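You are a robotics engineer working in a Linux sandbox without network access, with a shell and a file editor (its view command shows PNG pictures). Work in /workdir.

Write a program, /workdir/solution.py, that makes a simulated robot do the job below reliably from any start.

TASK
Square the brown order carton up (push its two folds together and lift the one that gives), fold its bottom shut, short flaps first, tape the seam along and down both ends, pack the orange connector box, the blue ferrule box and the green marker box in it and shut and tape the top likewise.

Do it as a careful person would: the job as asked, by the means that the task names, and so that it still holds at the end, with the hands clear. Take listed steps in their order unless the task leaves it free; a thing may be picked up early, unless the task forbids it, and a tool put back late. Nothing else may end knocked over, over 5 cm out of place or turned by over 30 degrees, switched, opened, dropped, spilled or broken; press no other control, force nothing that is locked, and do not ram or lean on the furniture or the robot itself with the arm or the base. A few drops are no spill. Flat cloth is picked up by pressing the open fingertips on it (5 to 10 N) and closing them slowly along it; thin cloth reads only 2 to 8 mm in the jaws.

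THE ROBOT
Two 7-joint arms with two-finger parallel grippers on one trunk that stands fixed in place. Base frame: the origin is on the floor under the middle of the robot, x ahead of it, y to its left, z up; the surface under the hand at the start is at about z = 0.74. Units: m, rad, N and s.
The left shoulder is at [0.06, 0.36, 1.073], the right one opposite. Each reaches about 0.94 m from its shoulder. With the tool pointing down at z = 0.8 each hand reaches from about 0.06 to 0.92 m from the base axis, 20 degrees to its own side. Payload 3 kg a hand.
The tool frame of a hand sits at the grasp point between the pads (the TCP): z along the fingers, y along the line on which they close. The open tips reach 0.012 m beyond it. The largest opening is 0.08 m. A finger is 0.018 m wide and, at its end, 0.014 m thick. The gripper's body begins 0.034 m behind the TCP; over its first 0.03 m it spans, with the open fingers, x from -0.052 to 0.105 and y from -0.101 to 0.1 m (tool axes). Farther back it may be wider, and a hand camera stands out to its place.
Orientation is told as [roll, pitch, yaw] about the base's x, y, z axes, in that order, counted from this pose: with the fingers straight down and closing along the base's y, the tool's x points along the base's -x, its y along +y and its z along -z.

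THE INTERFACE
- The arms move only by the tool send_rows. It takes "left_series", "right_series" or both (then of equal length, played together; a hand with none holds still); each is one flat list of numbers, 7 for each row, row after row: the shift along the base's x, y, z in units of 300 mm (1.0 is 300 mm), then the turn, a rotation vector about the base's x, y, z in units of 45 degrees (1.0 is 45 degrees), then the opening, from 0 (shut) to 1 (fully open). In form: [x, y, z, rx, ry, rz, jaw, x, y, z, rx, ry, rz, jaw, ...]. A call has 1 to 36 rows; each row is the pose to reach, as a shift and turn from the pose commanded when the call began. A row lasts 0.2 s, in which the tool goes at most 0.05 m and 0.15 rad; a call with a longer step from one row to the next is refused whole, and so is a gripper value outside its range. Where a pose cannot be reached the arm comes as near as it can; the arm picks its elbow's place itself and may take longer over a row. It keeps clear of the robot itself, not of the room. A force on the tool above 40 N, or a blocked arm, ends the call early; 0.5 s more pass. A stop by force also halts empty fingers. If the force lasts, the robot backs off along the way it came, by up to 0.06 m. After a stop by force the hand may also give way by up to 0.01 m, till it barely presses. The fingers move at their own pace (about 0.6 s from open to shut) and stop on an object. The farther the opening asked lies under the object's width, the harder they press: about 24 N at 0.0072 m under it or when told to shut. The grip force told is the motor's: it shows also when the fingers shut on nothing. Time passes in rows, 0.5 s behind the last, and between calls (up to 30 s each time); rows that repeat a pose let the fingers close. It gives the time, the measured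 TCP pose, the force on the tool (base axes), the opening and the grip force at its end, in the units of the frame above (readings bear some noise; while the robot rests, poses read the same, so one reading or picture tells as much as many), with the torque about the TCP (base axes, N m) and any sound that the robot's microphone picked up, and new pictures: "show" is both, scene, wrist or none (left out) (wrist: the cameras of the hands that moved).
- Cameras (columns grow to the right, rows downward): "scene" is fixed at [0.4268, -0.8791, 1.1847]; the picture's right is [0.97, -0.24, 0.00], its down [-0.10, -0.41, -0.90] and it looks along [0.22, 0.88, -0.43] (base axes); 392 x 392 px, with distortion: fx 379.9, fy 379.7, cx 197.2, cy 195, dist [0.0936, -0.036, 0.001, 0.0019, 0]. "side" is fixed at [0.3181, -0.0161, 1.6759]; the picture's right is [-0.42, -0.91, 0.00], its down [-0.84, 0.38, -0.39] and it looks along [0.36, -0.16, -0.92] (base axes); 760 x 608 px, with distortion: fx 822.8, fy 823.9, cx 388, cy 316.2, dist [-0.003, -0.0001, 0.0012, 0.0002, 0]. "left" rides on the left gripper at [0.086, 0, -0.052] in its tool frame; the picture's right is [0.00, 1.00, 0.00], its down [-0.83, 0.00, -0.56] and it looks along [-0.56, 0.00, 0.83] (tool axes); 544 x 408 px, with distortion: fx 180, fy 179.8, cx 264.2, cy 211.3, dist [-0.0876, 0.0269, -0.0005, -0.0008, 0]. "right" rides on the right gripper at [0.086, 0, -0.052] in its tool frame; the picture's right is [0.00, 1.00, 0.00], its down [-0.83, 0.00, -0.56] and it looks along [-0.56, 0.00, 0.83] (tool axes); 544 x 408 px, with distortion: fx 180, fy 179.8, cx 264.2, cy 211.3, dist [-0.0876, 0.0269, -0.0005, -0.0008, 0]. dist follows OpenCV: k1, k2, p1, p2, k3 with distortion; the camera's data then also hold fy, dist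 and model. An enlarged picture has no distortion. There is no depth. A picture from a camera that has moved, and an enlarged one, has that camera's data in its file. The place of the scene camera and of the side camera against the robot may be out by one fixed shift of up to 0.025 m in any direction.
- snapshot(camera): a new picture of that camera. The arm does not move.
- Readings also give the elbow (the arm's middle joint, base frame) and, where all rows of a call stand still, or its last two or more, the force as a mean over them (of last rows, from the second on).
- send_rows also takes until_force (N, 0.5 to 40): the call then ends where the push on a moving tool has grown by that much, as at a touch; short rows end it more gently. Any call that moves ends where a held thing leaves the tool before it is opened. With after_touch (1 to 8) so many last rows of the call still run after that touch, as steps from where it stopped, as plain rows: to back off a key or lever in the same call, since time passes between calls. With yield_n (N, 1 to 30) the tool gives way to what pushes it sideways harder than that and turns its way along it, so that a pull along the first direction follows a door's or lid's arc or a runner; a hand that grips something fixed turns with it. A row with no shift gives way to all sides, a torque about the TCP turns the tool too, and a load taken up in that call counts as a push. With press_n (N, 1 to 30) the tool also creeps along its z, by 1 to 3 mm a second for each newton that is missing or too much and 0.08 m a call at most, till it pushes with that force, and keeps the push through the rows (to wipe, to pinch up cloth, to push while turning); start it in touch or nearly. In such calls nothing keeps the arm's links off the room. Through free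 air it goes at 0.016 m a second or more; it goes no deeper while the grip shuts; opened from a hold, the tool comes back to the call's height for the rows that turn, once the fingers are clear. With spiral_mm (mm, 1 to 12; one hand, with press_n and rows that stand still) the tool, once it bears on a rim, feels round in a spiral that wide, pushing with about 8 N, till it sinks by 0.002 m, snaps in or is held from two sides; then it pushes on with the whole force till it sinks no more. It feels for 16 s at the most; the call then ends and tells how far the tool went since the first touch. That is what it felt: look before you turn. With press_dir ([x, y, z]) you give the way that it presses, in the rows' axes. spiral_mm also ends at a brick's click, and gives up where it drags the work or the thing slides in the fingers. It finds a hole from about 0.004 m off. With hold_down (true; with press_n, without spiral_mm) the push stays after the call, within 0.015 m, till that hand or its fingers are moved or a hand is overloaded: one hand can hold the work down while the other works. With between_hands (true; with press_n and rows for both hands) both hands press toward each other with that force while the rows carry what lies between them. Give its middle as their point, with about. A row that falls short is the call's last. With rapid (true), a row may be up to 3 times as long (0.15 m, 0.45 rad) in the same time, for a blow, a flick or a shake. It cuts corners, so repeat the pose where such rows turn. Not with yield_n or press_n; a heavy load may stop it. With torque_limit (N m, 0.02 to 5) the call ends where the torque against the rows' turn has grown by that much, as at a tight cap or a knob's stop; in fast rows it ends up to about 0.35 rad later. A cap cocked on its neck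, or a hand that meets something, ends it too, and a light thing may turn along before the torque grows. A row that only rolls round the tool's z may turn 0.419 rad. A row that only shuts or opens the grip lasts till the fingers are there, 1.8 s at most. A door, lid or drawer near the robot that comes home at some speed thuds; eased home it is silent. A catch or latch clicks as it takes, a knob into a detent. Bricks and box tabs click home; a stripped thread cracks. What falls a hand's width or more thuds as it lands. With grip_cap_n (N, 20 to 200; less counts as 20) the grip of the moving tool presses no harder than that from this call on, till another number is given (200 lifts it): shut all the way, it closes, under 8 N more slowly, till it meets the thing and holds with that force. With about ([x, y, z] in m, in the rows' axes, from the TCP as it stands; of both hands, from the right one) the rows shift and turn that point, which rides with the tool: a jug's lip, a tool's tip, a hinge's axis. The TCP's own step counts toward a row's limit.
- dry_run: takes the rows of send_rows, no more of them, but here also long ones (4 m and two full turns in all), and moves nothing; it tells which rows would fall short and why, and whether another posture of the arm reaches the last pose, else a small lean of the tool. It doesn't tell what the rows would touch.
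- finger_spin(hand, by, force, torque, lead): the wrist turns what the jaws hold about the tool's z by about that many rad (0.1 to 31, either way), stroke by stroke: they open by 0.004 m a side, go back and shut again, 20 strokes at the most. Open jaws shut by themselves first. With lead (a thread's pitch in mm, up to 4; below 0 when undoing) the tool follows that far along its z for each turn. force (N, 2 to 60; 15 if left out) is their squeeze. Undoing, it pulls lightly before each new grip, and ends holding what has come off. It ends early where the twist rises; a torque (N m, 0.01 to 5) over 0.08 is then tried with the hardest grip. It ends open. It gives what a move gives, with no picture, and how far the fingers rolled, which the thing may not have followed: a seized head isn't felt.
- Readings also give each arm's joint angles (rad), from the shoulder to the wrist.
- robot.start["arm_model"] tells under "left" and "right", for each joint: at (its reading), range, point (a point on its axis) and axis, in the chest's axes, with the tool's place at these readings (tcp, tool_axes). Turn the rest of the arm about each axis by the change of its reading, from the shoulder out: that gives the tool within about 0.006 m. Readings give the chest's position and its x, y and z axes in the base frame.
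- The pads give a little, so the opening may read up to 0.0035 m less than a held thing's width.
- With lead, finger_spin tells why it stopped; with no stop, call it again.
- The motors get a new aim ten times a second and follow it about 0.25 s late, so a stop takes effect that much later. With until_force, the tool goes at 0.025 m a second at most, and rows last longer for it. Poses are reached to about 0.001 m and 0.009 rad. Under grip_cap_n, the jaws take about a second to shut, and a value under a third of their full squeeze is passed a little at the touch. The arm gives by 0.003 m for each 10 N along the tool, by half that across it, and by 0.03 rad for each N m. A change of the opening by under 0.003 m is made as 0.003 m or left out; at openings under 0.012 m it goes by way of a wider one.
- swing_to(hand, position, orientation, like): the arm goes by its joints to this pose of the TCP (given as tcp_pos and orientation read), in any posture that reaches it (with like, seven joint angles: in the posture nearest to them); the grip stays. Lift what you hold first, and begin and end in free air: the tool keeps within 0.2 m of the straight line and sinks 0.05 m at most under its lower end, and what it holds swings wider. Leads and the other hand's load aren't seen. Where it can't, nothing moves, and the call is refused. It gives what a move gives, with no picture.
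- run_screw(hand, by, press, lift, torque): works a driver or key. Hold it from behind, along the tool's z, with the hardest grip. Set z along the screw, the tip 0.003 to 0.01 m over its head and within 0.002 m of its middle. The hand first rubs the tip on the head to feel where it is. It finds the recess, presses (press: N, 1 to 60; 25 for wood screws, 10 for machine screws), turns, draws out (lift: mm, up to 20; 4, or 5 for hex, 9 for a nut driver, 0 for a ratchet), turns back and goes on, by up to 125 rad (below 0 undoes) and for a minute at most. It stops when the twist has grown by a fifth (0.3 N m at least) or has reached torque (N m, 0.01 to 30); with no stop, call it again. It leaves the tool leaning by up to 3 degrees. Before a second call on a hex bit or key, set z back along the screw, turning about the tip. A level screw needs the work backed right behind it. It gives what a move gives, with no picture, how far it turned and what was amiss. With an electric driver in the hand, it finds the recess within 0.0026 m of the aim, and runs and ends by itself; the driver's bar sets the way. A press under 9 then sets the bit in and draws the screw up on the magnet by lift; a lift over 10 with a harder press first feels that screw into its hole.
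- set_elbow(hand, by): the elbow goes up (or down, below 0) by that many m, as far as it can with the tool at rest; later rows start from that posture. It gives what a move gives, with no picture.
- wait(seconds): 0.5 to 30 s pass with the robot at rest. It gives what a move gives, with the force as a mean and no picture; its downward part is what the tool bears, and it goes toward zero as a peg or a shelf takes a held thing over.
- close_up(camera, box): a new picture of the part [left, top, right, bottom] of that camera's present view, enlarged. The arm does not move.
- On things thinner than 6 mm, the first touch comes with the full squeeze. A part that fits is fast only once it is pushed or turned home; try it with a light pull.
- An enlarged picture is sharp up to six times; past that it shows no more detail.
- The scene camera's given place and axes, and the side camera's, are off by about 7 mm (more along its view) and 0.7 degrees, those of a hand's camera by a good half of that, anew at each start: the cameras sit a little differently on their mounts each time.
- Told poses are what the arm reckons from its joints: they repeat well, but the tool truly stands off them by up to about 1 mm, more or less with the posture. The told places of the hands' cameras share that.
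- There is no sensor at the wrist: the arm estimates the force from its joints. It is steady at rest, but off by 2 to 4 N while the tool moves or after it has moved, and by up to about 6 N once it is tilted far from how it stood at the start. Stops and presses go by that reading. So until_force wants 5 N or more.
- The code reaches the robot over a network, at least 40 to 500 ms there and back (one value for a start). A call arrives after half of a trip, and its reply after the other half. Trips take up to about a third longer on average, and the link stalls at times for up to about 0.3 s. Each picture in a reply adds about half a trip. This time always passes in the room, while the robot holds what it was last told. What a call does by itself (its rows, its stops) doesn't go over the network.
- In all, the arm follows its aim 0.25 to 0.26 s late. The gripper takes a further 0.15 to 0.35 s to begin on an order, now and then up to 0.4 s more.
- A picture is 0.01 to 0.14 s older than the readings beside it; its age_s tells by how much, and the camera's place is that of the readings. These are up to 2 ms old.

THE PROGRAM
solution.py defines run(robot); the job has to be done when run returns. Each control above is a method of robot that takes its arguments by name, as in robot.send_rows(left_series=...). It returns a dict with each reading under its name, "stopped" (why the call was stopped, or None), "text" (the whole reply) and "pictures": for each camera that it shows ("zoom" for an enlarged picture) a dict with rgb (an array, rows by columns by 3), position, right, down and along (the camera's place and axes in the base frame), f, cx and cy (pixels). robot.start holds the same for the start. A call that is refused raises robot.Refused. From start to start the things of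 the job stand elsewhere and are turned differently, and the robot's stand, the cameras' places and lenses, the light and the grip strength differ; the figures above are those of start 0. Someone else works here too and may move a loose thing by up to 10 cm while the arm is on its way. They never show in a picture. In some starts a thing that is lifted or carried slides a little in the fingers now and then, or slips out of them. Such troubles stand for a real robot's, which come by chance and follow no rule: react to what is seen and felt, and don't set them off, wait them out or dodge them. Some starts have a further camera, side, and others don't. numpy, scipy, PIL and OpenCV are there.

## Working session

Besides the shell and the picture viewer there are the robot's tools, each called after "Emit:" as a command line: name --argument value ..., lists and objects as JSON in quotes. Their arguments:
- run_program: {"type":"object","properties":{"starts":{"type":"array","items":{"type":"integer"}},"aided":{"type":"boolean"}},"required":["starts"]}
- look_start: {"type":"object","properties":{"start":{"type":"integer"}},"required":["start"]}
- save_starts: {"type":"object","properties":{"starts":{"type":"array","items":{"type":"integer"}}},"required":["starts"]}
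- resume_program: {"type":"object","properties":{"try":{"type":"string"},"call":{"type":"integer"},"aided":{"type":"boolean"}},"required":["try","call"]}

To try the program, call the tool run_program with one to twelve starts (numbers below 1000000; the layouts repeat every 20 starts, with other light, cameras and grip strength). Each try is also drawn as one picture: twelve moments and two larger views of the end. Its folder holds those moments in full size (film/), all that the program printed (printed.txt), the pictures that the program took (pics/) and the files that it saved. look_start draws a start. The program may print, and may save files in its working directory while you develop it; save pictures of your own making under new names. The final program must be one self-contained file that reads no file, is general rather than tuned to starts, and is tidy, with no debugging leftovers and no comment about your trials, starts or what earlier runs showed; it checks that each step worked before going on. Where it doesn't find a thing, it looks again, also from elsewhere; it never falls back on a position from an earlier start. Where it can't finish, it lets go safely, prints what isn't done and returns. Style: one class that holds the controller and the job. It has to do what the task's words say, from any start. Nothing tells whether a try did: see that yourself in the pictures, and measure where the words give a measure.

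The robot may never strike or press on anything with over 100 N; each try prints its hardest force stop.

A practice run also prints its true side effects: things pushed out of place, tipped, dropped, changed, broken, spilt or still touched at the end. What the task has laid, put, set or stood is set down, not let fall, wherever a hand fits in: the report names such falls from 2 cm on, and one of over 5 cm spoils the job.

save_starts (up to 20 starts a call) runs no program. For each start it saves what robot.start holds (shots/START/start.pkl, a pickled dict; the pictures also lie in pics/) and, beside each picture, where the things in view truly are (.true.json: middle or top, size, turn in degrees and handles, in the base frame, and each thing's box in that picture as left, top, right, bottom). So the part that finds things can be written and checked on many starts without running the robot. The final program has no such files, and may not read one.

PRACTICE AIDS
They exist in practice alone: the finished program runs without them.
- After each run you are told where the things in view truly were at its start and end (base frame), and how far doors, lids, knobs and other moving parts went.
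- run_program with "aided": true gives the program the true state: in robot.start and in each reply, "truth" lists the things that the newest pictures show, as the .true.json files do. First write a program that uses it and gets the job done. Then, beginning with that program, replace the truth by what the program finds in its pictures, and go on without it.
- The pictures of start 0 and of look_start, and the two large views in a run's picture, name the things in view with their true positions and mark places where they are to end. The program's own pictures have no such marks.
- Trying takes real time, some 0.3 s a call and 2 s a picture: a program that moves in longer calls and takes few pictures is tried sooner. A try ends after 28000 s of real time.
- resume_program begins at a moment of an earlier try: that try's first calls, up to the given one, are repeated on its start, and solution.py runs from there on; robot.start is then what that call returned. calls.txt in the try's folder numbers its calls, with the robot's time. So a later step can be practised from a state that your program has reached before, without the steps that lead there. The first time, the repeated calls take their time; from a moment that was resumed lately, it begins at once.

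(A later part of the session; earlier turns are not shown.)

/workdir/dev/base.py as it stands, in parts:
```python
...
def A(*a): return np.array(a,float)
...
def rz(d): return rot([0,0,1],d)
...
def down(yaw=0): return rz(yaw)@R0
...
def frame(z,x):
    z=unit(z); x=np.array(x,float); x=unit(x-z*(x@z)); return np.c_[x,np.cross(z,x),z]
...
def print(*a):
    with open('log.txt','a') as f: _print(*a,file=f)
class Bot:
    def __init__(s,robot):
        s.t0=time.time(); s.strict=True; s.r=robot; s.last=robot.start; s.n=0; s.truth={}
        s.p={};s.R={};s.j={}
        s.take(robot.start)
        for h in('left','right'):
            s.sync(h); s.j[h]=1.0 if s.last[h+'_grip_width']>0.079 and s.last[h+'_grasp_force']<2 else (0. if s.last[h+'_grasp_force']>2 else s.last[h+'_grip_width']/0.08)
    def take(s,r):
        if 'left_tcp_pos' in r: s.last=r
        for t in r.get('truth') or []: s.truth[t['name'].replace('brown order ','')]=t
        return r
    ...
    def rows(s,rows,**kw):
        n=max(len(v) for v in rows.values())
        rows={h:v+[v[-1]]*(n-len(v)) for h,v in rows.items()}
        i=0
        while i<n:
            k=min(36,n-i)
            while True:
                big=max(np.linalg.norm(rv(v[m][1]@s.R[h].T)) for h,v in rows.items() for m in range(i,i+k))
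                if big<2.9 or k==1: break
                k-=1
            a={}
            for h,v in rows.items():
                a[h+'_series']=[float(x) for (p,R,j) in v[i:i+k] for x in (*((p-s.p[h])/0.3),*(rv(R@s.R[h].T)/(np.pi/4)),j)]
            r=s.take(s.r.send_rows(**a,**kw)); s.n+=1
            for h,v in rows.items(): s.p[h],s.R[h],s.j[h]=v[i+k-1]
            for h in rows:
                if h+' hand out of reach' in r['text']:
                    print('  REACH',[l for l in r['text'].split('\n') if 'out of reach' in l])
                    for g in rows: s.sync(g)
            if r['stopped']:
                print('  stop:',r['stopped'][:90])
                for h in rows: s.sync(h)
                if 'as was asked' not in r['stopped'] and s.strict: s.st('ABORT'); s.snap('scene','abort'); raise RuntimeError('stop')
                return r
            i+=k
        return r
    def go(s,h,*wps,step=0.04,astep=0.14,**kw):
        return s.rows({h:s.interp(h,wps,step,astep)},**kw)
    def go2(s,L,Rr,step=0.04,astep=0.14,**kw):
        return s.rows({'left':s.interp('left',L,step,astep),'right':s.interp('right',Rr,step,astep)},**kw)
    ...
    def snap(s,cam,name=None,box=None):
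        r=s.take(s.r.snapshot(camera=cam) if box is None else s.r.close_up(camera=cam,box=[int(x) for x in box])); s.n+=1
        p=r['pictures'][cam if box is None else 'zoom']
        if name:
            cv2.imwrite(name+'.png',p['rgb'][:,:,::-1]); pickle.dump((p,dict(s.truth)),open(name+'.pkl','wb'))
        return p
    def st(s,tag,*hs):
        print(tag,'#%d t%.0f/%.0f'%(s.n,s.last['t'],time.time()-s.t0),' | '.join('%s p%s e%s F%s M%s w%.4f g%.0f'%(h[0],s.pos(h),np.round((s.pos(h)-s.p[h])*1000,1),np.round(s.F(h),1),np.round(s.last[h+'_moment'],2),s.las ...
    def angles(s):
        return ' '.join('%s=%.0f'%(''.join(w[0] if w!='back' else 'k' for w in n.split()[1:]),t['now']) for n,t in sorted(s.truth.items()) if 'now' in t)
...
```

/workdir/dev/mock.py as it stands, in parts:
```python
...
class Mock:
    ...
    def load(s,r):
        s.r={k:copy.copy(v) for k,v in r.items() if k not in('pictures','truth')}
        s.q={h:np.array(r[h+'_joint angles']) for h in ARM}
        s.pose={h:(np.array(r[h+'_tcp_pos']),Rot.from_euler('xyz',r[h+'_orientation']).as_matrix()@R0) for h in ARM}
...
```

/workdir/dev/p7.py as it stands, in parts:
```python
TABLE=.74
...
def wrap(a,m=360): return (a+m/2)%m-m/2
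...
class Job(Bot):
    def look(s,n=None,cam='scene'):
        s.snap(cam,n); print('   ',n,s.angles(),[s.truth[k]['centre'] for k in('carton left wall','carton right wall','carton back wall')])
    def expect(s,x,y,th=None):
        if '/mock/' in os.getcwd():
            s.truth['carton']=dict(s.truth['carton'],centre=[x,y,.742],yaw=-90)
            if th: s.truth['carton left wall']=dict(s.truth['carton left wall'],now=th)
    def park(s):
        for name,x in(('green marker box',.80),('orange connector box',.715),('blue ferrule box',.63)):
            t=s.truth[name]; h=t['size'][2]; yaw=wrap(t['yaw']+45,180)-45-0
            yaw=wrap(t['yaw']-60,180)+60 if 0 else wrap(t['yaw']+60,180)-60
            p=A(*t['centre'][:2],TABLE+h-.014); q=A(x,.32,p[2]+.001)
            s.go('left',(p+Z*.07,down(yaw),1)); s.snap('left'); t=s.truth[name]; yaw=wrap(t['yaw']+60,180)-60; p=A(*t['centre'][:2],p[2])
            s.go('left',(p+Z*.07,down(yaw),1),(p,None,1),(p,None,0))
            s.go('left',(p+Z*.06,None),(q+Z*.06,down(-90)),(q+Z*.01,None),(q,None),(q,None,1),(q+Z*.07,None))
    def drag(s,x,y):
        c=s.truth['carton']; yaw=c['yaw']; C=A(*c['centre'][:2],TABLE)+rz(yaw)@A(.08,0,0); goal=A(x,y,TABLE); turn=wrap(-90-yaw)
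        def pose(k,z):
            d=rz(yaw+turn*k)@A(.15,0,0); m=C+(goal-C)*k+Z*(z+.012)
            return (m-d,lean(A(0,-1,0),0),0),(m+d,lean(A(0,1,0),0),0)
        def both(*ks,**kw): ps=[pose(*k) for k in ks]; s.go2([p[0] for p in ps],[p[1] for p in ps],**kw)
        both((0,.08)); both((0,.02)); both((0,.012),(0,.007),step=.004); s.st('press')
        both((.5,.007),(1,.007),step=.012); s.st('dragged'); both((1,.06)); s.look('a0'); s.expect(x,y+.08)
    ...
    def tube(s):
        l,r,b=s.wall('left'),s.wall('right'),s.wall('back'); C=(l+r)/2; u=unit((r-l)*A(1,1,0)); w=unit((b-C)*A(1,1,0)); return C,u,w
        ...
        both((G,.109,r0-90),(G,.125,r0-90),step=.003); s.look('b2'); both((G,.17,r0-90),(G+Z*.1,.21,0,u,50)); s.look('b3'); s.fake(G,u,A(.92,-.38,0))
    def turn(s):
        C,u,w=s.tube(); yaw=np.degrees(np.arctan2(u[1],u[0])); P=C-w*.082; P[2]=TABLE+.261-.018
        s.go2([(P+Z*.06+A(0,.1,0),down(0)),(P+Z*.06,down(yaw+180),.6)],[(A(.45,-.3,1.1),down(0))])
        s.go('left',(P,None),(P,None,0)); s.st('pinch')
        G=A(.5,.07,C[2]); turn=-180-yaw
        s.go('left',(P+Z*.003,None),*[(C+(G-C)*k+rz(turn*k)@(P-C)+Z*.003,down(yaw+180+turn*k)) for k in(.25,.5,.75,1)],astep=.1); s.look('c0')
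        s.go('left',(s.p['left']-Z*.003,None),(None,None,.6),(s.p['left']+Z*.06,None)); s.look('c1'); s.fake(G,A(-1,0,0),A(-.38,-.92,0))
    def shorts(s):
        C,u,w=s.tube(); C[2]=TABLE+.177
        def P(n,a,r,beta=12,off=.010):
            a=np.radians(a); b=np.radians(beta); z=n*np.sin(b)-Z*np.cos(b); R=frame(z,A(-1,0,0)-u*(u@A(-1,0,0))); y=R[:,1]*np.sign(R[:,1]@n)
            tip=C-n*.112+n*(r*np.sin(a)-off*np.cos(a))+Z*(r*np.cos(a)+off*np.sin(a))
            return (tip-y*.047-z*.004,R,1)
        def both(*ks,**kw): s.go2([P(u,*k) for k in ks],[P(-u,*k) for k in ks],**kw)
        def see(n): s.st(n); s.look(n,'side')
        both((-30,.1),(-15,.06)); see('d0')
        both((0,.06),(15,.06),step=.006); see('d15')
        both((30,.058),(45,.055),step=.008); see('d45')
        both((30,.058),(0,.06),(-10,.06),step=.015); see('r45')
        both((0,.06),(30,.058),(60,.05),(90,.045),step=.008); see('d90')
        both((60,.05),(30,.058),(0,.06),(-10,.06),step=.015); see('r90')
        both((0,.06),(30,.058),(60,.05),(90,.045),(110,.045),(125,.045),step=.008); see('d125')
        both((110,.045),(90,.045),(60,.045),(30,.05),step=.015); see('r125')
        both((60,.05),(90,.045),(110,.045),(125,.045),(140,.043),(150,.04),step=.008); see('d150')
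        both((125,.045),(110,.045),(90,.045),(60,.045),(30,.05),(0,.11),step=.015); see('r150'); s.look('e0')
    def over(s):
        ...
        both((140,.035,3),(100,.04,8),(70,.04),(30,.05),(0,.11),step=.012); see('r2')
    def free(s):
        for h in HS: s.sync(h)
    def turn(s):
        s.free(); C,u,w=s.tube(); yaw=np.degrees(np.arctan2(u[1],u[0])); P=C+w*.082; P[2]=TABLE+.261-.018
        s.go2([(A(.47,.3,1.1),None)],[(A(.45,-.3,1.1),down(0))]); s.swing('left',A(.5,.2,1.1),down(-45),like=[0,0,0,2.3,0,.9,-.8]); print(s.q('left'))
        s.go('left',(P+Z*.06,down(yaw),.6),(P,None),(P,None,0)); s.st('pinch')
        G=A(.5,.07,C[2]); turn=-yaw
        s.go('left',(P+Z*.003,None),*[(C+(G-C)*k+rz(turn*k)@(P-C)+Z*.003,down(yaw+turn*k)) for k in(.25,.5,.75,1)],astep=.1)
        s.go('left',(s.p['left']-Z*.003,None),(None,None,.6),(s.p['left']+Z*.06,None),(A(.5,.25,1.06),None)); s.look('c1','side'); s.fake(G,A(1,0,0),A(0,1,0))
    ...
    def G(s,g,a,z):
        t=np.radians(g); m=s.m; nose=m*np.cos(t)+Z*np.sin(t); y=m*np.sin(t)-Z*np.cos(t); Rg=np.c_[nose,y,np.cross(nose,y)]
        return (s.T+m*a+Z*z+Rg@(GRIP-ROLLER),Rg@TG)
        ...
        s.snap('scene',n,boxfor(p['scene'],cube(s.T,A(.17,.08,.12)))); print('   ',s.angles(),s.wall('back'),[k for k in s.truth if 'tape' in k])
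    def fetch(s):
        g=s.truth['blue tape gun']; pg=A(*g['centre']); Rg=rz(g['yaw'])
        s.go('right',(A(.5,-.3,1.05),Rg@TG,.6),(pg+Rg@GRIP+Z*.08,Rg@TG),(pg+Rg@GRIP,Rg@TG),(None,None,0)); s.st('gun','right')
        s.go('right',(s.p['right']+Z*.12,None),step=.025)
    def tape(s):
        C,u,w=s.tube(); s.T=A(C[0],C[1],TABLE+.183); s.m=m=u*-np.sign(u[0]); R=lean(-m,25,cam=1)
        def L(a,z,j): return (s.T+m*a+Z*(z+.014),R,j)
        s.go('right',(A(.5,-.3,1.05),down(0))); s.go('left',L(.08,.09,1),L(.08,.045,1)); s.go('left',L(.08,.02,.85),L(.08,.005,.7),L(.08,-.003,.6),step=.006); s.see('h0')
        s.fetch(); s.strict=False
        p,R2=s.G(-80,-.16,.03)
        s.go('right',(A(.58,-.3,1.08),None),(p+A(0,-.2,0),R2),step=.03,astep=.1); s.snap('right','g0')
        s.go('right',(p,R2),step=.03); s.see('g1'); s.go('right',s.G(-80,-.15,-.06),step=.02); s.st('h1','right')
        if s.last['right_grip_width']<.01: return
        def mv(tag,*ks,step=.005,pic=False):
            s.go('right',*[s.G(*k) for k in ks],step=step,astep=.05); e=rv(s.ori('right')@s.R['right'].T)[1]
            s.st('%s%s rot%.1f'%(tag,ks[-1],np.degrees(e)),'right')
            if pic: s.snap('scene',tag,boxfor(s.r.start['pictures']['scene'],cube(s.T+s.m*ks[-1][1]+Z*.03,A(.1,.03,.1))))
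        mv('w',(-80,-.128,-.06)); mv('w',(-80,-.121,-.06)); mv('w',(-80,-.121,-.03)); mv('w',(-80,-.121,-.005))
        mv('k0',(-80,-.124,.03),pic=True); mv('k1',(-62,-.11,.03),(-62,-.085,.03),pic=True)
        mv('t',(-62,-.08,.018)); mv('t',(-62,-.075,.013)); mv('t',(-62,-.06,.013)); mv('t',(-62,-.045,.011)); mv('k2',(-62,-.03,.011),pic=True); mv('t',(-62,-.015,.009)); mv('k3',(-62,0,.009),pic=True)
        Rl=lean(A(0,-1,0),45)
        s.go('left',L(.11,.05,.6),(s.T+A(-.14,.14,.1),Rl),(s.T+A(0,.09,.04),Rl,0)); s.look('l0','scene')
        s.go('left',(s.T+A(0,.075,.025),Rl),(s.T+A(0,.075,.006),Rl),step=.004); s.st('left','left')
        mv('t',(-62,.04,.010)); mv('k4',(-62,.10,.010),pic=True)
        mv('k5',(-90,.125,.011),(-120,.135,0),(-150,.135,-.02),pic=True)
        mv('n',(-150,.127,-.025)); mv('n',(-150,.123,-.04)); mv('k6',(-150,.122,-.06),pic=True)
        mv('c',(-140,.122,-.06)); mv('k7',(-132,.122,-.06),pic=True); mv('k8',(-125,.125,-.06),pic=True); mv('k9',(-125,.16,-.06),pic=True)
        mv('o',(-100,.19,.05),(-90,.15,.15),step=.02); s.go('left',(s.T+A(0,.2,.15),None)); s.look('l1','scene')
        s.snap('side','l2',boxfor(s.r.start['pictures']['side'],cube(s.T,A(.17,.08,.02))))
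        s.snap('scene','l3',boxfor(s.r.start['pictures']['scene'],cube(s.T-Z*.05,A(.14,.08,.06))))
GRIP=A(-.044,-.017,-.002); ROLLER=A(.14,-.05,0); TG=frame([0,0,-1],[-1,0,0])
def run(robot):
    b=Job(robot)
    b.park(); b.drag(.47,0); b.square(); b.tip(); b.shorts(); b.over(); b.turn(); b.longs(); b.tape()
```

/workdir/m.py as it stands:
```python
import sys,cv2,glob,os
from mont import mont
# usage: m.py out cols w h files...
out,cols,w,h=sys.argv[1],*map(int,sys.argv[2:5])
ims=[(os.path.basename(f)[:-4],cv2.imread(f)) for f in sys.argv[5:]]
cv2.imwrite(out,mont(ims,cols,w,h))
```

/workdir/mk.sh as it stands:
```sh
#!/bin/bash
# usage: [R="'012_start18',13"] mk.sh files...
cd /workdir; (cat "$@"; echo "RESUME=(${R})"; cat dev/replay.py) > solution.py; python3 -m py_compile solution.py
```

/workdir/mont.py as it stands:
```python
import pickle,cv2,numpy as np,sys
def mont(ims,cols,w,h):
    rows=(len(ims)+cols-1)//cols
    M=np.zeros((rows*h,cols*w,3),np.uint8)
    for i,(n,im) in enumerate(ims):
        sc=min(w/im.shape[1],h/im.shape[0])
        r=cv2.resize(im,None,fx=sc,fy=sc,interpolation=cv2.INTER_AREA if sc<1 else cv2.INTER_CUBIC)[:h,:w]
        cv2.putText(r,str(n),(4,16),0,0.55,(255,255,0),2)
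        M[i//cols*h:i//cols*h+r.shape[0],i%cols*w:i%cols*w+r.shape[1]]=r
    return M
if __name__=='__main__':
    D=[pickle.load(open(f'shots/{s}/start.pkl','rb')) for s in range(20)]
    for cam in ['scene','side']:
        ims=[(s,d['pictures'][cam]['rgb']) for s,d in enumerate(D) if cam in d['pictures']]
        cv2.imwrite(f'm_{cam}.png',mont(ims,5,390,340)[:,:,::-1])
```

```bash
cd /workdir; ./lg 200 | tail -36; ./vw 5 310 330 'k?.png' 'l?.png'
```

```text
/workdir/runs/033_start12
======== live from here 92
    kbf=90 ktf=0 kw=92 fbf=90 ftf=1 lbf=100 ltf=-0 lw=88 rbf=101 rtf=0 rw=88 [0.503 0.152 0.871] ['blue tape gun']
gun #93 t185/11 r p[ 0.5251 -0.5303  0.7672] e[-0.3  0.5  0.2] F[ 1.5 -0.3  1. ] M[ 0.1  -0.2  -0.04] w0.0219 g36 
  stop: stopped in row 1 (right hand): the held thing left the tool; the commanded pose is now the
g1 #97 t194/32 l p[0.4206 0.0707 0.9404] e[ 0.1 -1.3  6.4] F[-1.9 -0.6  6.1] M[ 0.29 -0.11 -0.05] w0.0473 g0 | r p[0.7256 0.0738 1.1279] e[ 0.7 -0.2 -0.6] F[3.  1.1 1.3] M[-0.41  0.41  0.31] w0.0000 g
    kbf=88 ktf=0 kw=92 fbf=88 ftf=1 lbf=100 ltf=-0 lw=88 rbf=101 rtf=0 rw=88 [0.503 0.152 0.871] ['blue tape gun']
h1 #99 t196/37 r p[0.7159 0.0733 1.0381] e[ 1.  -0.7 -0.4] F[2.4 1.9 0.5] M[-0.31  0.37  0.2 ] w0.0000 g26 Traceback (most recent call last):
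  File "/workdir/m.py", line 6, in <module>
    cv2.imwrite(out,mont(ims,cols,w,h))
    ~~~~~~~~~~~^^^^^^^^^^^^^^^^^^^^^^^^
cv2.error: OpenCV(4.12.0) /io/opencv/modules/imgcodecs/src/loadsave.cpp:1146: error: (-215:Assertion failed) !_img.empty() in function 'imwrite'
```

```bash
cd /workdir && python3 - <<'E'
import pickle
for run in ('033',):
  for i in range(93,100):
    try: n,r=pickle.load(open('runs/%s_start12/rep/%d.pkl'%(run,i),'rb'))
    except: continue
    if n=='send_rows': print(run,i,(r['stopped'] or '')[:20],r['t'],r['right_tcp_pos'],r['right_orientation'],r['right_moment'],r['right_grip_width'],[l for l in r['text'].split('\n') if not l.startswith(('left_','right','t:','chest','stopp'))])
E
ls runs/033_start12/film; python3 m.py v.png 3 500 400 runs/033_start12/film/{04,08,11}* runs/033_start12/g0.png runs/031_start12/g0.png runs/031_start12/g2.png
```

```text
033 93  184.9 [0.5251, -0.5303, 0.7672] [-0.002, 0.0, 0.314] [0.1, -0.2, -0.04] 0.0219 []
033 94  186.5 [0.5245, -0.5296, 0.8878] [-0.003, 0.002, 0.316] [0.06, 0.3, -0.1] 0.0288 []
033 95 stopped in row 1 (ri 187.6 [0.5262, -0.5255, 0.8916] [-0.002, 0.0, 0.312] [0.04, 0.23, -0.25] 0.0 []
033 97  193.7 [0.7256, 0.0738, 1.1279] [-1.567, 1.398, -3.136] [-0.41, 0.41, 0.31] 0.0 []
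033 99  195.7 [0.7159, 0.0733, 1.0381] [-1.573, 1.398, 3.142] [-0.31, 0.37, 0.2] 0.0 []
00_179s.png
01_179s.png
02_179s.png
03_194s.png
04_194s.png
05_194s.png
06_194s.png
07_194s.png
08_194s.png
09_196s.png
10_196s.png
11_196s.png
```

View /workdir/v.png

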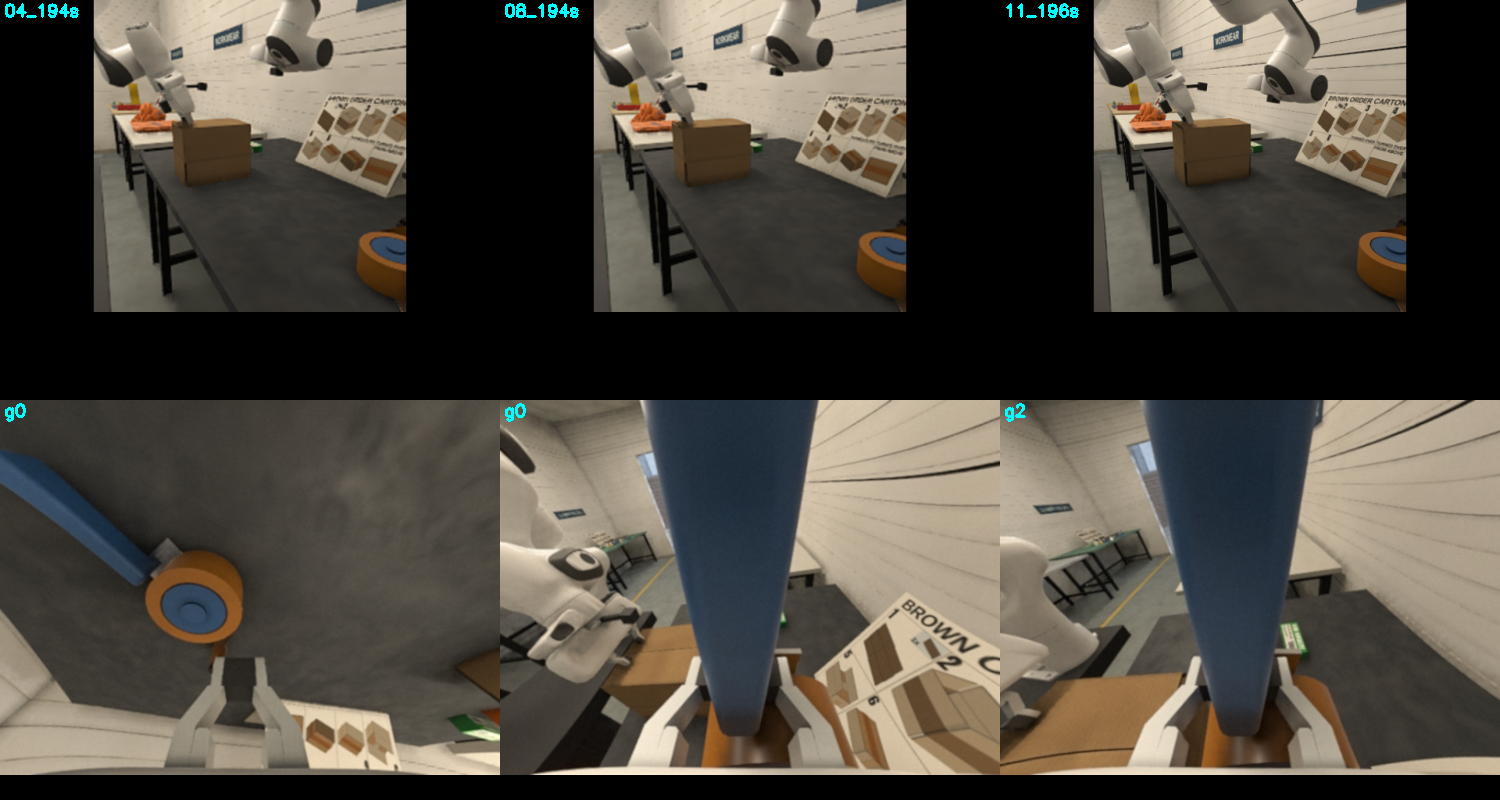

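```bash
cd /workdir && python3 - <<'E'
import pickle,glob
n,r=pickle.load(open('runs/033_start12/rep/94.pkl','rb')); print(r['right_grasp_force'],r['right_contact_force'])
n,r=pickle.load(open('runs/033_start12/rep/93.pkl','rb')); print(r['right_grasp_force'],r['right_contact_force'])
# all events where something left the tool, and width histories in gun runs
for d in sorted(glob.glob('runs/01[789]_*'))+['runs/022_start4']:
    out=[]
    for i in range(1,60):
        try: n,r=pickle.load(open(d+'/rep/%d.pkl'%i,'rb'))
        except: continue
        if n=='send_rows':
            h='left' if 'start4' in d else 'right'
            out.append('%d:%.0f/%.1f/%.0f%s'%(i,r['t'],r[h+'_grip_width']*1000,r[h+'_grasp_force'],'!' if r['stopped'] else ''))
    print(d,' '.join(out)[:700])
E
```

```text
0.1 [3.4, -0.7, -1.5]
36.2 [1.5, -0.3, 1.0]
runs/017_start12 1:2/48.0/0 2:4/21.9/35 3:6/21.9/36
runs/017_start32 1:2/48.1/0 2:4/21.9/25 3:6/21.9/25
runs/017_start52 1:3/48.1/0 2:5/21.8/26 3:7/21.8/26
runs/018_start12 1:2/48.0/0 2:4/21.9/35 3:6/21.9/36 4:12/21.9/36 5:14/21.9/36! 8:17/21.9/36! 9:18/21.9/36 10:20/21.9/36 11:21/21.9/36 12:23/21.9/36 15:26/21.9/36 16:27/21.9/36 17:29/21.9/36!
runs/018_start32 1:3/48.1/0 2:4/21.9/25 3:6/21.9/25 4:12/21.9/25 5:14/21.9/25! 8:17/21.9/25! 9:19/21.9/25 10:20/21.9/25 11:22/21.9/25 12:24/21.9/26 15:26/21.9/25 16:27/21.9/26 17:29/21.9/25
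runs/018_start52 1:3/48.1/0 2:5/21.8/26 3:6/21.8/26 4:14/28.9/26 5:15/28.5/25! 8:17/27.4/26! 9:18/27.4/26 10:20/27.4/26 11:22/27.4/26 12:23/27.4/26 15:25/27.4/26 16:26/27.4/26 17:28/28.1/26 18:29/28.9/26 21:31/28.9/26 22:32/22.6/26
runs/019_start12 1:2/48.0/0 2:4/21.9/36 3:6/21.9/36 4:13/21.9/36 5:15/21.9/36! 8:17/21.9/36 9:19/21.9/36! 10:20/21.9/36 12:23/21.9/36 13:24/21.9/36 15:26/21.9/36 16:28/21.9/35! 17:29/21.9/36 19:32/21.9/36 20:34/21.9/36
runs/019_start32 1:2/48.1/0 2:4/21.9/25 3:6/21.9/25 4:13/21.9/25 5:15/21.9/25! 8:17/21.9/25 9:19/21.9/25! 10:20/21.9/25 12:24/21.9/25 13:25/21.9/25 15:28/21.9/25 16:30/21.9/25! 17:32/21.9/25 19:35/21.9/25 20:36/21.9/25 22:40/21.9/25 23:42/21.9/25! 24:43/21.9/26 26:46/21.9/25 27:48/21.9/25
runs/022_start4 1:2/80.0/0 3:5/46.6/38 4:9/79.5/0 5:12/79.5/0 7:15/50.9/38 8:20/79.8/0 9:22/79.8/0 11:24/48.6/38 12:26/2.1/0!
```

```bash
cd /workdir && python3 - <<'E'
s=open('dev/p7.py').read()
# drop first turn, probing shorts/over
i=s.index("    def turn(s):"); j=s.index("    def free(s):")
new='''    def shorts(s):
        s.free(); C,u,w=s.tube(); C[2]=TABLE+.177
        def P(n,a,r,beta=12,off=.010):
            a=np.radians(a); b=np.radians(beta); z=n*np.sin(b)-Z*np.cos(b); R=frame(z,A(-1,0,0)-u*(u@A(-1,0,0))); y=R[:,1]*np.sign(R[:,1]@n)
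            tip=C-n*.112+n*(r*np.sin(a)-off*np.cos(a))+Z*(r*np.cos(a)+off*np.sin(a))
            return (tip-y*.047-z*.004,R,1)
        def both(*ks,**kw): s.go2([P(u,*k) for k in ks],[P(-u,*k) for k in ks],**kw)
        both((-30,.1),(-15,.06)); both((0,.06),(30,.058),(60,.05),(90,.045),(110,.042),(130,.04,6),(150,.037,3),(160,.035,0),(168,.035,0),step=.008); s.st('o168'); s.look('d0','side')
        both((140,.035,3),(100,.04,8),(70,.04),(30,.05),(0,.11),step=.015); s.look('d1','side')
'''
s=s[:i]+new+s[j:]
s=s.replace("b.shorts(); b.over();","b.shorts();")
s=s.replace("""        s.go('right',(s.p['right']+Z*.12,None),step=.025)
""","""        s.go('right',(s.p['right']+Z*.06,None),step=.025)
""")
s=s.replace("s.go('right',(A(.58,-.3,1.08),None),","s.go('right',(A(.58,-.3,.9),None),(A(.6,-.27,1.08),None),")
open('dev/p8.py','w').write(s)
E
./mk.sh dev/base.py dev/p8.py && python3 dev/mock.py 32 38 | tail -15
```

```text
  File "/workdir/solution.py", line 281, in run
    try: _run(_Rec(robot))
         ~~~~^^^^^^^^^^^^^
  File "/workdir/solution.py", line 243, in run
    b.park(); b.drag(.47,0); b.square(); b.tip(); b.shorts(); b.turn(); b.longs(); b.tape()
                                                                                   ~~~~~~^^
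  File "/workdir/solution.py", line 218, in tape
    s.fetch(); s.strict=False
    ~~~~~~~^^
  File "/workdir/solution.py", line 211, in fetch
    g=s.truth['blue tape gun']; pg=A(*g['centre']); Rg=rz(g['yaw'])
      ~~~~~~~^^^^^^^^^^^^^^^^^
KeyError: 'blue tape gun'
```

Emit:
run_program --starts '[32,38]' --aided true

```text
start 32: the program ran to its end; ended at 29 s after 13 calls; force stops 0; side effects: blue ferrule box was let fall 5 cm into its place; picture: runs/034_start32/film.png
truly, at the start (base frame, m): brown order carton middle [0.53, -0.122, 0.742], turned -87.0 degrees; orange connector box middle [0.429, 0.093, 0.76], turned -53.0 degrees; brown order carton inside top [0.485, -0.124, 0.823], turned -87.0 degrees; blue ferrule box middle [0.574, 0.065, 0.758], turned -179.0 degrees; green marker box middle [0.735, 0.05, 0.756], turned -55.0 degrees; brown order carton back wall middle [0.537, -0.282, 0.751], turned to 178.0 degrees (shut 90.0, open 0.0); brown order carton right wall middle [0.538, -0.312, 0.745], turned to 2.0 degrees (shut 90.0, open 0.0); blue tape gun middle [0.562, -0.501, 0.769], turned 18.0 degrees; brown order carton right top flap middle [0.625, -0.308, 0.745], turned to -0.0 degrees (shut 90.0, open 0.0); brown order carton back top flap middle [0.628, -0.278, 0.751], turned to 0.0 degrees (shut 90.0, open 0.0); brown order carton right bottom flap middle [0.451, -0.316, 0.745], turned to -0.0 degrees (shut 90.0, open 0.0); brown order carton back bottom flap middle [0.446, -0.286, 0.751], turned to 0.0 degrees (shut 90.0, open 0.0); brown order carton left top flap middle [0.616, -0.088, 0.748], turned to 0.0 degrees (shut 90.0, open 0.0); brown order carton left wall middle [0.528, -0.092, 0.748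], turned to 2.0 degrees (shut 90.0, open 0.0); brown order carton front top flap middle [0.621, -0.118, 0.742], turned to 0.0 degrees (shut 90.0, open 0.0); brown order carton front bottom flap middle [0.439, -0.126, 0.742], turned to 0.0 degrees (shut 90.0, open 0.0)
truly, at the end (base frame, m): brown order carton middle [0.53, -0.122, 0.742], turned -87.0 degrees; orange connector box middle [0.715, 0.32, 0.76], turned -90.0 degrees; brown order carton inside top [0.485, -0.124, 0.823], turned -87.0 degrees; blue ferrule box middle [0.579, 0.088, 0.758], turned 171.0 degrees; green marker box middle [0.8, 0.32, 0.756], turned -90.0 degrees; brown order carton left top flap middle [0.616, -0.088, 0.748], turned to 0.0 degrees (shut 90.0, open 0.0); brown order carton left wall middle [0.528, -0.092, 0.748], turned to 2.0 degrees (shut 90.0, open 0.0); brown order carton front top flap middle [0.621, -0.118, 0.742], turned to 0.0 degrees (shut 90.0, open 0.0); brown order carton left bottom flap middle [0.441, -0.096, 0.748], turned to 0.0 degrees (shut 90.0, open 0.0); brown order carton back wall middle [0.537, -0.282, 0.751], turned to 178.0 degrees (shut 90.0, open 0.0); brown order carton right wall middle [0.538, -0.312, 0.745], turned to 2.0 degrees (shut 90.0, open 0.0); blue tape gun middle [0.562, -0.501, 0.769], turned 18.0 degrees; brown order carton right top flap middle [0.625, -0.308, 0.745], turned to -0.0 degrees (shut 90.0, open 0.0); brown order carton back top flap middle [0.628, -0.278, 0.751], turned to 0.0 degrees (shut 90.0, open 0.0); brown order carton right bottom flap middle [0.451, -0.316, 0.745], turned to -0.0 degrees (shut 90.0, open 0.0); brown order carton back bottom flap middle [0.446, -0.286, 0.751], turned to 0.0 degrees (shut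 90.0, open 0.0)
truly, parts that move: brown order carton back wall turns from 90 (shut) to 0 (open) degrees: 178 at the start, 178 to 178 on the way, 178 at the end; brown order carton right wall turns from 90 (shut) to 0 (open) degrees: 2 at the start, 2 to 2 on the way, 2 at the end; brown order carton right top flap turns from 90 (shut) to 0 (open) degrees: -0 at the start, -0 to -0 on the way, -0 at the end; brown order carton back top flap turns from 90 (shut) to 0 (open) degrees: 0 at the start, 0 to 0 on the way, 0 at the end; brown order carton right bottom flap turns from 90 (shut) to 0 (open) degrees: -0 at the start, -0 to -0 on the way, -0 at the end; brown order carton back bottom flap turns from 90 (shut) to 0 (open) degrees: 0 at the start, 0 to 0 on the way, 0 at the end; brown order carton left top flap turns from 90 (shut) to 0 (open) degrees: 0 at the start, 0 to 0 on the way, 0 at the end; brown order carton left wall turns from 90 (shut) to 0 (open) degrees: 2 at the start, 2 to 2 on the way, 2 at the end

start 38: the program ran to its end; ended at 43 s after 18 calls; force stops 0; side effects: none; picture: runs/034_start38/film.png
truly, at the start (base frame, m): brown order carton middle [0.549, -0.192, 0.742], turned -91.0 degrees; orange connector box middle [0.489, 0.146, 0.76], turned 115.0 degrees; brown order carton inside top [0.504, -0.191, 0.823], turned -91.0 degrees; blue ferrule box middle [0.344, 0.098, 0.758], turned -116.0 degrees; green marker box middle [0.592, 0.098, 0.756], turned -107.0 degrees; brown order carton back wall middle [0.546, -0.352, 0.751], turned to 178.0 degrees (shut 90.0, open 0.0); brown order carton back top flap middle [0.637, -0.354, 0.751], turned to 0.0 degrees (shut 90.0, open 0.0); brown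 order carton back bottom flap middle [0.454, -0.35, 0.751], turned to 0.0 degrees (shut 90.0, open 0.0); brown order carton front top flap middle [0.64, -0.194, 0.742], turned to 0.0 degrees (shut 90.0, open 0.0); brown order carton left wall middle [0.55, -0.162, 0.748], turned to 2.0 degrees (shut 90.0, open 0.0); brown order carton left top flap middle [0.637, -0.164, 0.748], turned to 0.0 degrees (shut 90.0, open 0.0); brown order carton front bottom flap middle [0.458, -0.19, 0.742], turned to 0.0 degrees (shut 90.0, open 0.0); brown order carton left bottom flap middle [0.462, -0.16, 0.748], turned to 0.0 degrees (shut 90.0, open 0.0); carton leaflet middle [0.851, -0.245, 0.873], turned -109.0 degrees; blue tape gun middle [0.535, -0.606, 0.769], turned 18.0 degrees
truly, at the end (base frame, m): brown order carton middle [0.472, 0.079, 0.742], turned -90.0 degrees; orange connector box middle [0.718, 0.32, 0.76], turned 91.0 degrees; brown order carton inside top [0.427, 0.079, 0.823], turned -90.0 degrees; blue ferrule box middle [0.63, 0.32, 0.758], turned -90.0 degrees; green marker box middle [0.801, 0.321, 0.756], turned -90.0 degrees; brown order carton left wall middle [0.472, 0.109, 0.748], turned to 2.0 degrees (shut 90.0, open 0.0); brown order carton right wall middle [0.47, -0.111, 0.745], turned to 2.0 degrees (shut 90.0, open 0.0); brown order carton back wall middle [0.47, -0.081, 0.751], turned to 178.0 degrees (shut 90.0, open 0.0); brown order carton left bottom flap middle [0.384, 0.11, 0.748], turned to 0.0 degrees (shut 90.0, open 0.0); brown order carton right bottom flap middle [0.383, -0.11, 0.745], turned to 0.0 degrees (shut 90.0, open 0.0); brown order carton right top flap middle [0.558, -0.112, 0.745], turned to 0.0 degrees (shut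 90.0, open 0.0); brown order carton left top flap middle [0.559, 0.108, 0.748], turned to 0.0 degrees (shut 90.0, open 0.0); brown order carton back bottom flap middle [0.379, -0.08, 0.751], turned to 0.0 degrees (shut 90.0, open 0.0); brown order carton back top flap middle [0.562, -0.082, 0.751], turned to 0.0 degrees (shut 90.0, open 0.0); brown order carton front bottom flap middle [0.38, 0.08, 0.742], turned to 0.0 degrees (shut 90.0, open 0.0); brown order carton front top flap middle [0.563, 0.078, 0.742], turned to 0.0 degrees (shut 90.0, open 0.0)
truly, parts that move: brown order carton back wall turns from 90 (shut) to 0 (open) degrees: 178 at the start, 178 to 178 on the way, 178 at the end; brown order carton back top flap turns from 90 (shut) to 0 (open) degrees: 0 at the start, 0 to 0 on the way, 0 at the end; brown order carton back bottom flap turns from 90 (shut) to 0 (open) degrees: 0 at the start, 0 to 0 on the way, 0 at the end; brown order carton front top flap turns from 90 (shut) to 0 (open) degrees: 0 at the start, 0 to 0 on the way, 0 at the end; brown order carton left wall turns from 90 (shut) to 0 (open) degrees: 2 at the start, 2 to 2 on the way, 2 at the end; brown order carton left top flap turns from 90 (shut) to 0 (open) degrees: 0 at the start, 0 to 0 on the way, 0 at the end; brown order carton front bottom flap turns from 90 (shut) to 0 (open) degrees: 0 at the start, 0 to 0 on the way, 0 at the end; brown order carton left bottom flap turns from 90 (shut) to 0 (open) degrees: 0 at the start, 0 to 0 on the way, 0 at the end
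```

```bash
cd /workdir; for s in 32 38; do grep -A40 '^o168' runs/034_start$s/log.txt | cut -c1-170 | sed 's/w0.0[78].. g.//g' ; done
```

```text
(no output)
```

```bash
cd /workdir && for s in 32 38; do cat runs/034_start$s/log.txt | cut -c1-260 | head -8; tail -3 runs/034_start$s/log.txt | cut -c1-200; done;  python3 - <<'E'
import pickle,glob
for d in ['runs/034_start32']:
    for i in range(1,60):
        try: n,r=pickle.load(open(d+'/rep/%d.pkl'%i,'rb'))
        except: continue
        if n=='send_rows': print(i,r['t'],r['left_tcp_pos'],r['left_grip_width'],r['left_grasp_force'],(r['stopped'] or '')[:30])
E
```

```text
  stop: stopped in row 5 (left hand): the held thing left the tool; the commanded pose is now the 
ABORT #12 t29/55 l p[0.5873 0.1251 0.8228] e[0. 0. 0.] F[0.1 0.8 0. ] M[-0.15 -0.19  0.  ] w0.0356 g0 | r p[ 0.5506 -0.3573  1.0236] e[ 0.2 -0.1  0.1] F[0.5 0.6 0.3] M[0.05 0.07 0.07] w0.0799 g0 
Traceback ~~^^
  File "solution.py", line 125, in park
    s.go('left',(p+Z*.06,None),(q+Z*.06,down(-90)),(q+Z*.01,None),(q,None),(q,None,1),(q+Z*.07,None))
    ~~~~^^^^^^^^^^^^^^^^^^^^^^^^^^^^^^^^^^^^^^^^^^^^^^^^^^^^^^^^^^^^^^^^^^^^^^^^^^^^^^^^^^^^^^^^^^^^^
  File "solution.py", line 71, in go
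    return s.rows({h:s.interp(h,wps,step,astep)},**kw)
                                                                                                ^^^^^^^^^^^^^^^^^^^^^^^^^^
RuntimeError: stop

press #15 t36/72 l p[ 0.5504 -0.1219  0.7629] e[0.2 0.1 3.9] F[-1.5  3.   7.6] M[-0.08  0.22  0.12] w0.0000 g24 | r p[ 0.5452 -0.4228  0.7639] e[ 0.2 -0.8  4.9] F[-3.5 -1.  13.1] M[ 0.01 -0.09  0.23] w0.0000 g29 
dragged #16 t42/85 l p[0.4715 0.1479 0.7626] e[ 1.5 -2.1  3.6] F[ 1.8 -2.7  6.6] M[-0.14  0.13 -0.04] w0.0000 g24 | r p[ 0.472  -0.1522  0.764 ] e[ 2.  -2.2  5. ] F[ 1.2 -3.4 12.4] M[ 0.03 -0.21  0.13] w0.0000 g29 
Traceback try: _run(_Rec(robot))
         ~~~~^^^^^^^^^^^^^
  File "solution.py", line 243, in run
    b.park(); b.drag(.47,0); b.square(); b.tip(); b.shorts(); b.turn(); b.longs(); b.tape()
              ~~~~~~^^^^^^^
  File "solution.py", line 133, in drag
                                             ~~~~~~~^^^
KeyError: 'carton right wall'

1 2.0 [0.7354, 0.0503, 0.8287] 0.0799 0.0 
3 5.4 [0.7351, 0.0498, 0.7586] 0.047 24.4 
4 9.7 [0.7989, 0.3202, 0.8289] 0.0799 0.0 
5 12.6 [0.4282, 0.0929, 0.8361] 0.0799 0.0 
7 15.9 [0.4286, 0.0927, 0.7661] 0.0513 25.4 
8 20.8 [0.7146, 0.3198, 0.8358] 0.0799 0.2 
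9 23.9 [0.5737, 0.0653, 0.832] 0.0799 0.0 
11 27.1 [0.5741, 0.0645, 0.762] 0.0489 24.9 
12 28.7 [0.5873, 0.1251, 0.8228] 0.0356 0.1 stopped in row 5 (left hand): 
```

```bash
cd /workdir && python3 - <<'E'
s=open('dev/base.py').read()
s=s.replace("""                if 'as was asked' not in r['stopped'] and s.strict""","""                if 'left the tool' in r['stopped']: raise Slip()
                if 'as was asked' not in r['stopped'] and s.strict""").replace("class Bot:","class Slip(Exception): pass\nclass Bot:")
s=s.replace("s.truth[t['name'].replace('brown order ','')]=t","s.truth[t['name'].replace('brown order ','')]=dict(t,n=s.n)")
open('dev/base.py','w').write(s)
s=open('dev/p8.py').read()
i=s.index("    def look(s"); j=s.index("    def expect(")
s=s[:i]+'''    def look(s,n=None,cam='scene'):
        n0=s.n; W=('carton left wall','carton right wall','carton back wall')
        for c in[cam]+[c for c in('side','scene','left','right') if c!=cam]:
            s.snap(c,n if c==cam else None)
            if '/mock/' in os.getcwd() or all(s.truth.get(k,{'n':-1})['n']>=n0 for k in W): break
        print('   ',n,s.angles(),[s.truth[k]['centre'] for k in W if k in s.truth])
'''+s[j:]
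i=s.index("    def park(s"); j=s.index("    def drag(")
s=s[:i]+'''    def park(s):
        for name,x in(('green marker box',.80),('orange connector box',.715),('blue ferrule box',.63)):
            for _ in range(4):
                t=s.truth[name]; h=t['size'][2]; yaw=wrap(t['yaw']+60,180)-60
                p=A(*t['centre'][:2],TABLE+h-.014); q=A(x,.32,p[2]+.001)
                s.go('left',(p+Z*.07,down(yaw),1)); s.snap('left'); t=s.truth[name]; yaw=wrap(t['yaw']+60,180)-60; p=A(*t['centre'][:2],p[2])
                s.go('left',(p+Z*.07,down(yaw),1),(p,None,1),(p,None,0))
                if s.last['left_grip_width']<.02: s.go('left',(p+Z*.15,None,1)); s.snap('left'); continue
                try: s.go('left',(p+Z*.05,None),(q+Z*.05,down(-90)),(q+Z*.01,None),(q,None),(q,None,1),(q+Z*.07,None)); break
                except Slip: s.go('left',(s.p['left']+Z*.1,None,1)); s.snap('left')
'''+s[j:]
i=s.index("    def fetch(s"); j=s.index("    def tape(")
s=s[:i]+'''    def fetch(s):
        at=A(.5,-.42,1.0)
        for _ in range(4):
            s.go('right',(A(.5,-.3,1.08),down(180*0),.6),(at,None)); s.snap('right')
            g=s.truth.get('blue tape gun',dict(centre=[.55,-.5,.77],yaw=0)); pg=A(*g['centre']); Rg=rz(g['yaw'])
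            s.go('right',(pg+Rg@GRIP+Z*.08,Rg@TG),(pg+Rg@GRIP,Rg@TG),(None,None,0)); s.st('gun','right')
            try:
                s.go('right',(s.p['right']+Z*.04,None),step=.025); p,R2=s.G(-80,-.16,.03)
                s.go('right',(A(.58,-.3,.82),None),(A(.6,-.27,1.0),None),(p+A(0,-.2,0),R2),(p,R2),s.G(-80,-.15,-.06),step=.04,astep=.12); return
            except Slip: at=s.p['right']*A(1,1,0)+Z*1.05; s.go('right',(at,None,.6))
'''+s[j:]
i=s.index("        p,R2=s.G(-80,-.16,.03)\n        s.go('right',(A(.58,-.3,.9)"); j=s.index("        def mv(")
s=s[:i]+"        s.st('h1','right')\n"+s[j:]
open('dev/p8.py','w').write(s)
E
./mk.sh dev/base.py dev/p8.py && python3 dev/mock.py 32 38 | tail -15
```

```text
MOCK call 85 left margin 0.08 row 15 q [ 0.72 -0.79 -0.6   2.96  0.52  0.75 -1.7 ] p [0.36  0.21  1.023]
mock 32: calls 109, t 220 
MOCK call 85 left margin 0.08 row 15 q [ 0.72 -0.79 -0.6   2.96  0.52  0.75 -1.7 ] p [0.36  0.21  1.023]
mock 38: calls 109, t 221 
```

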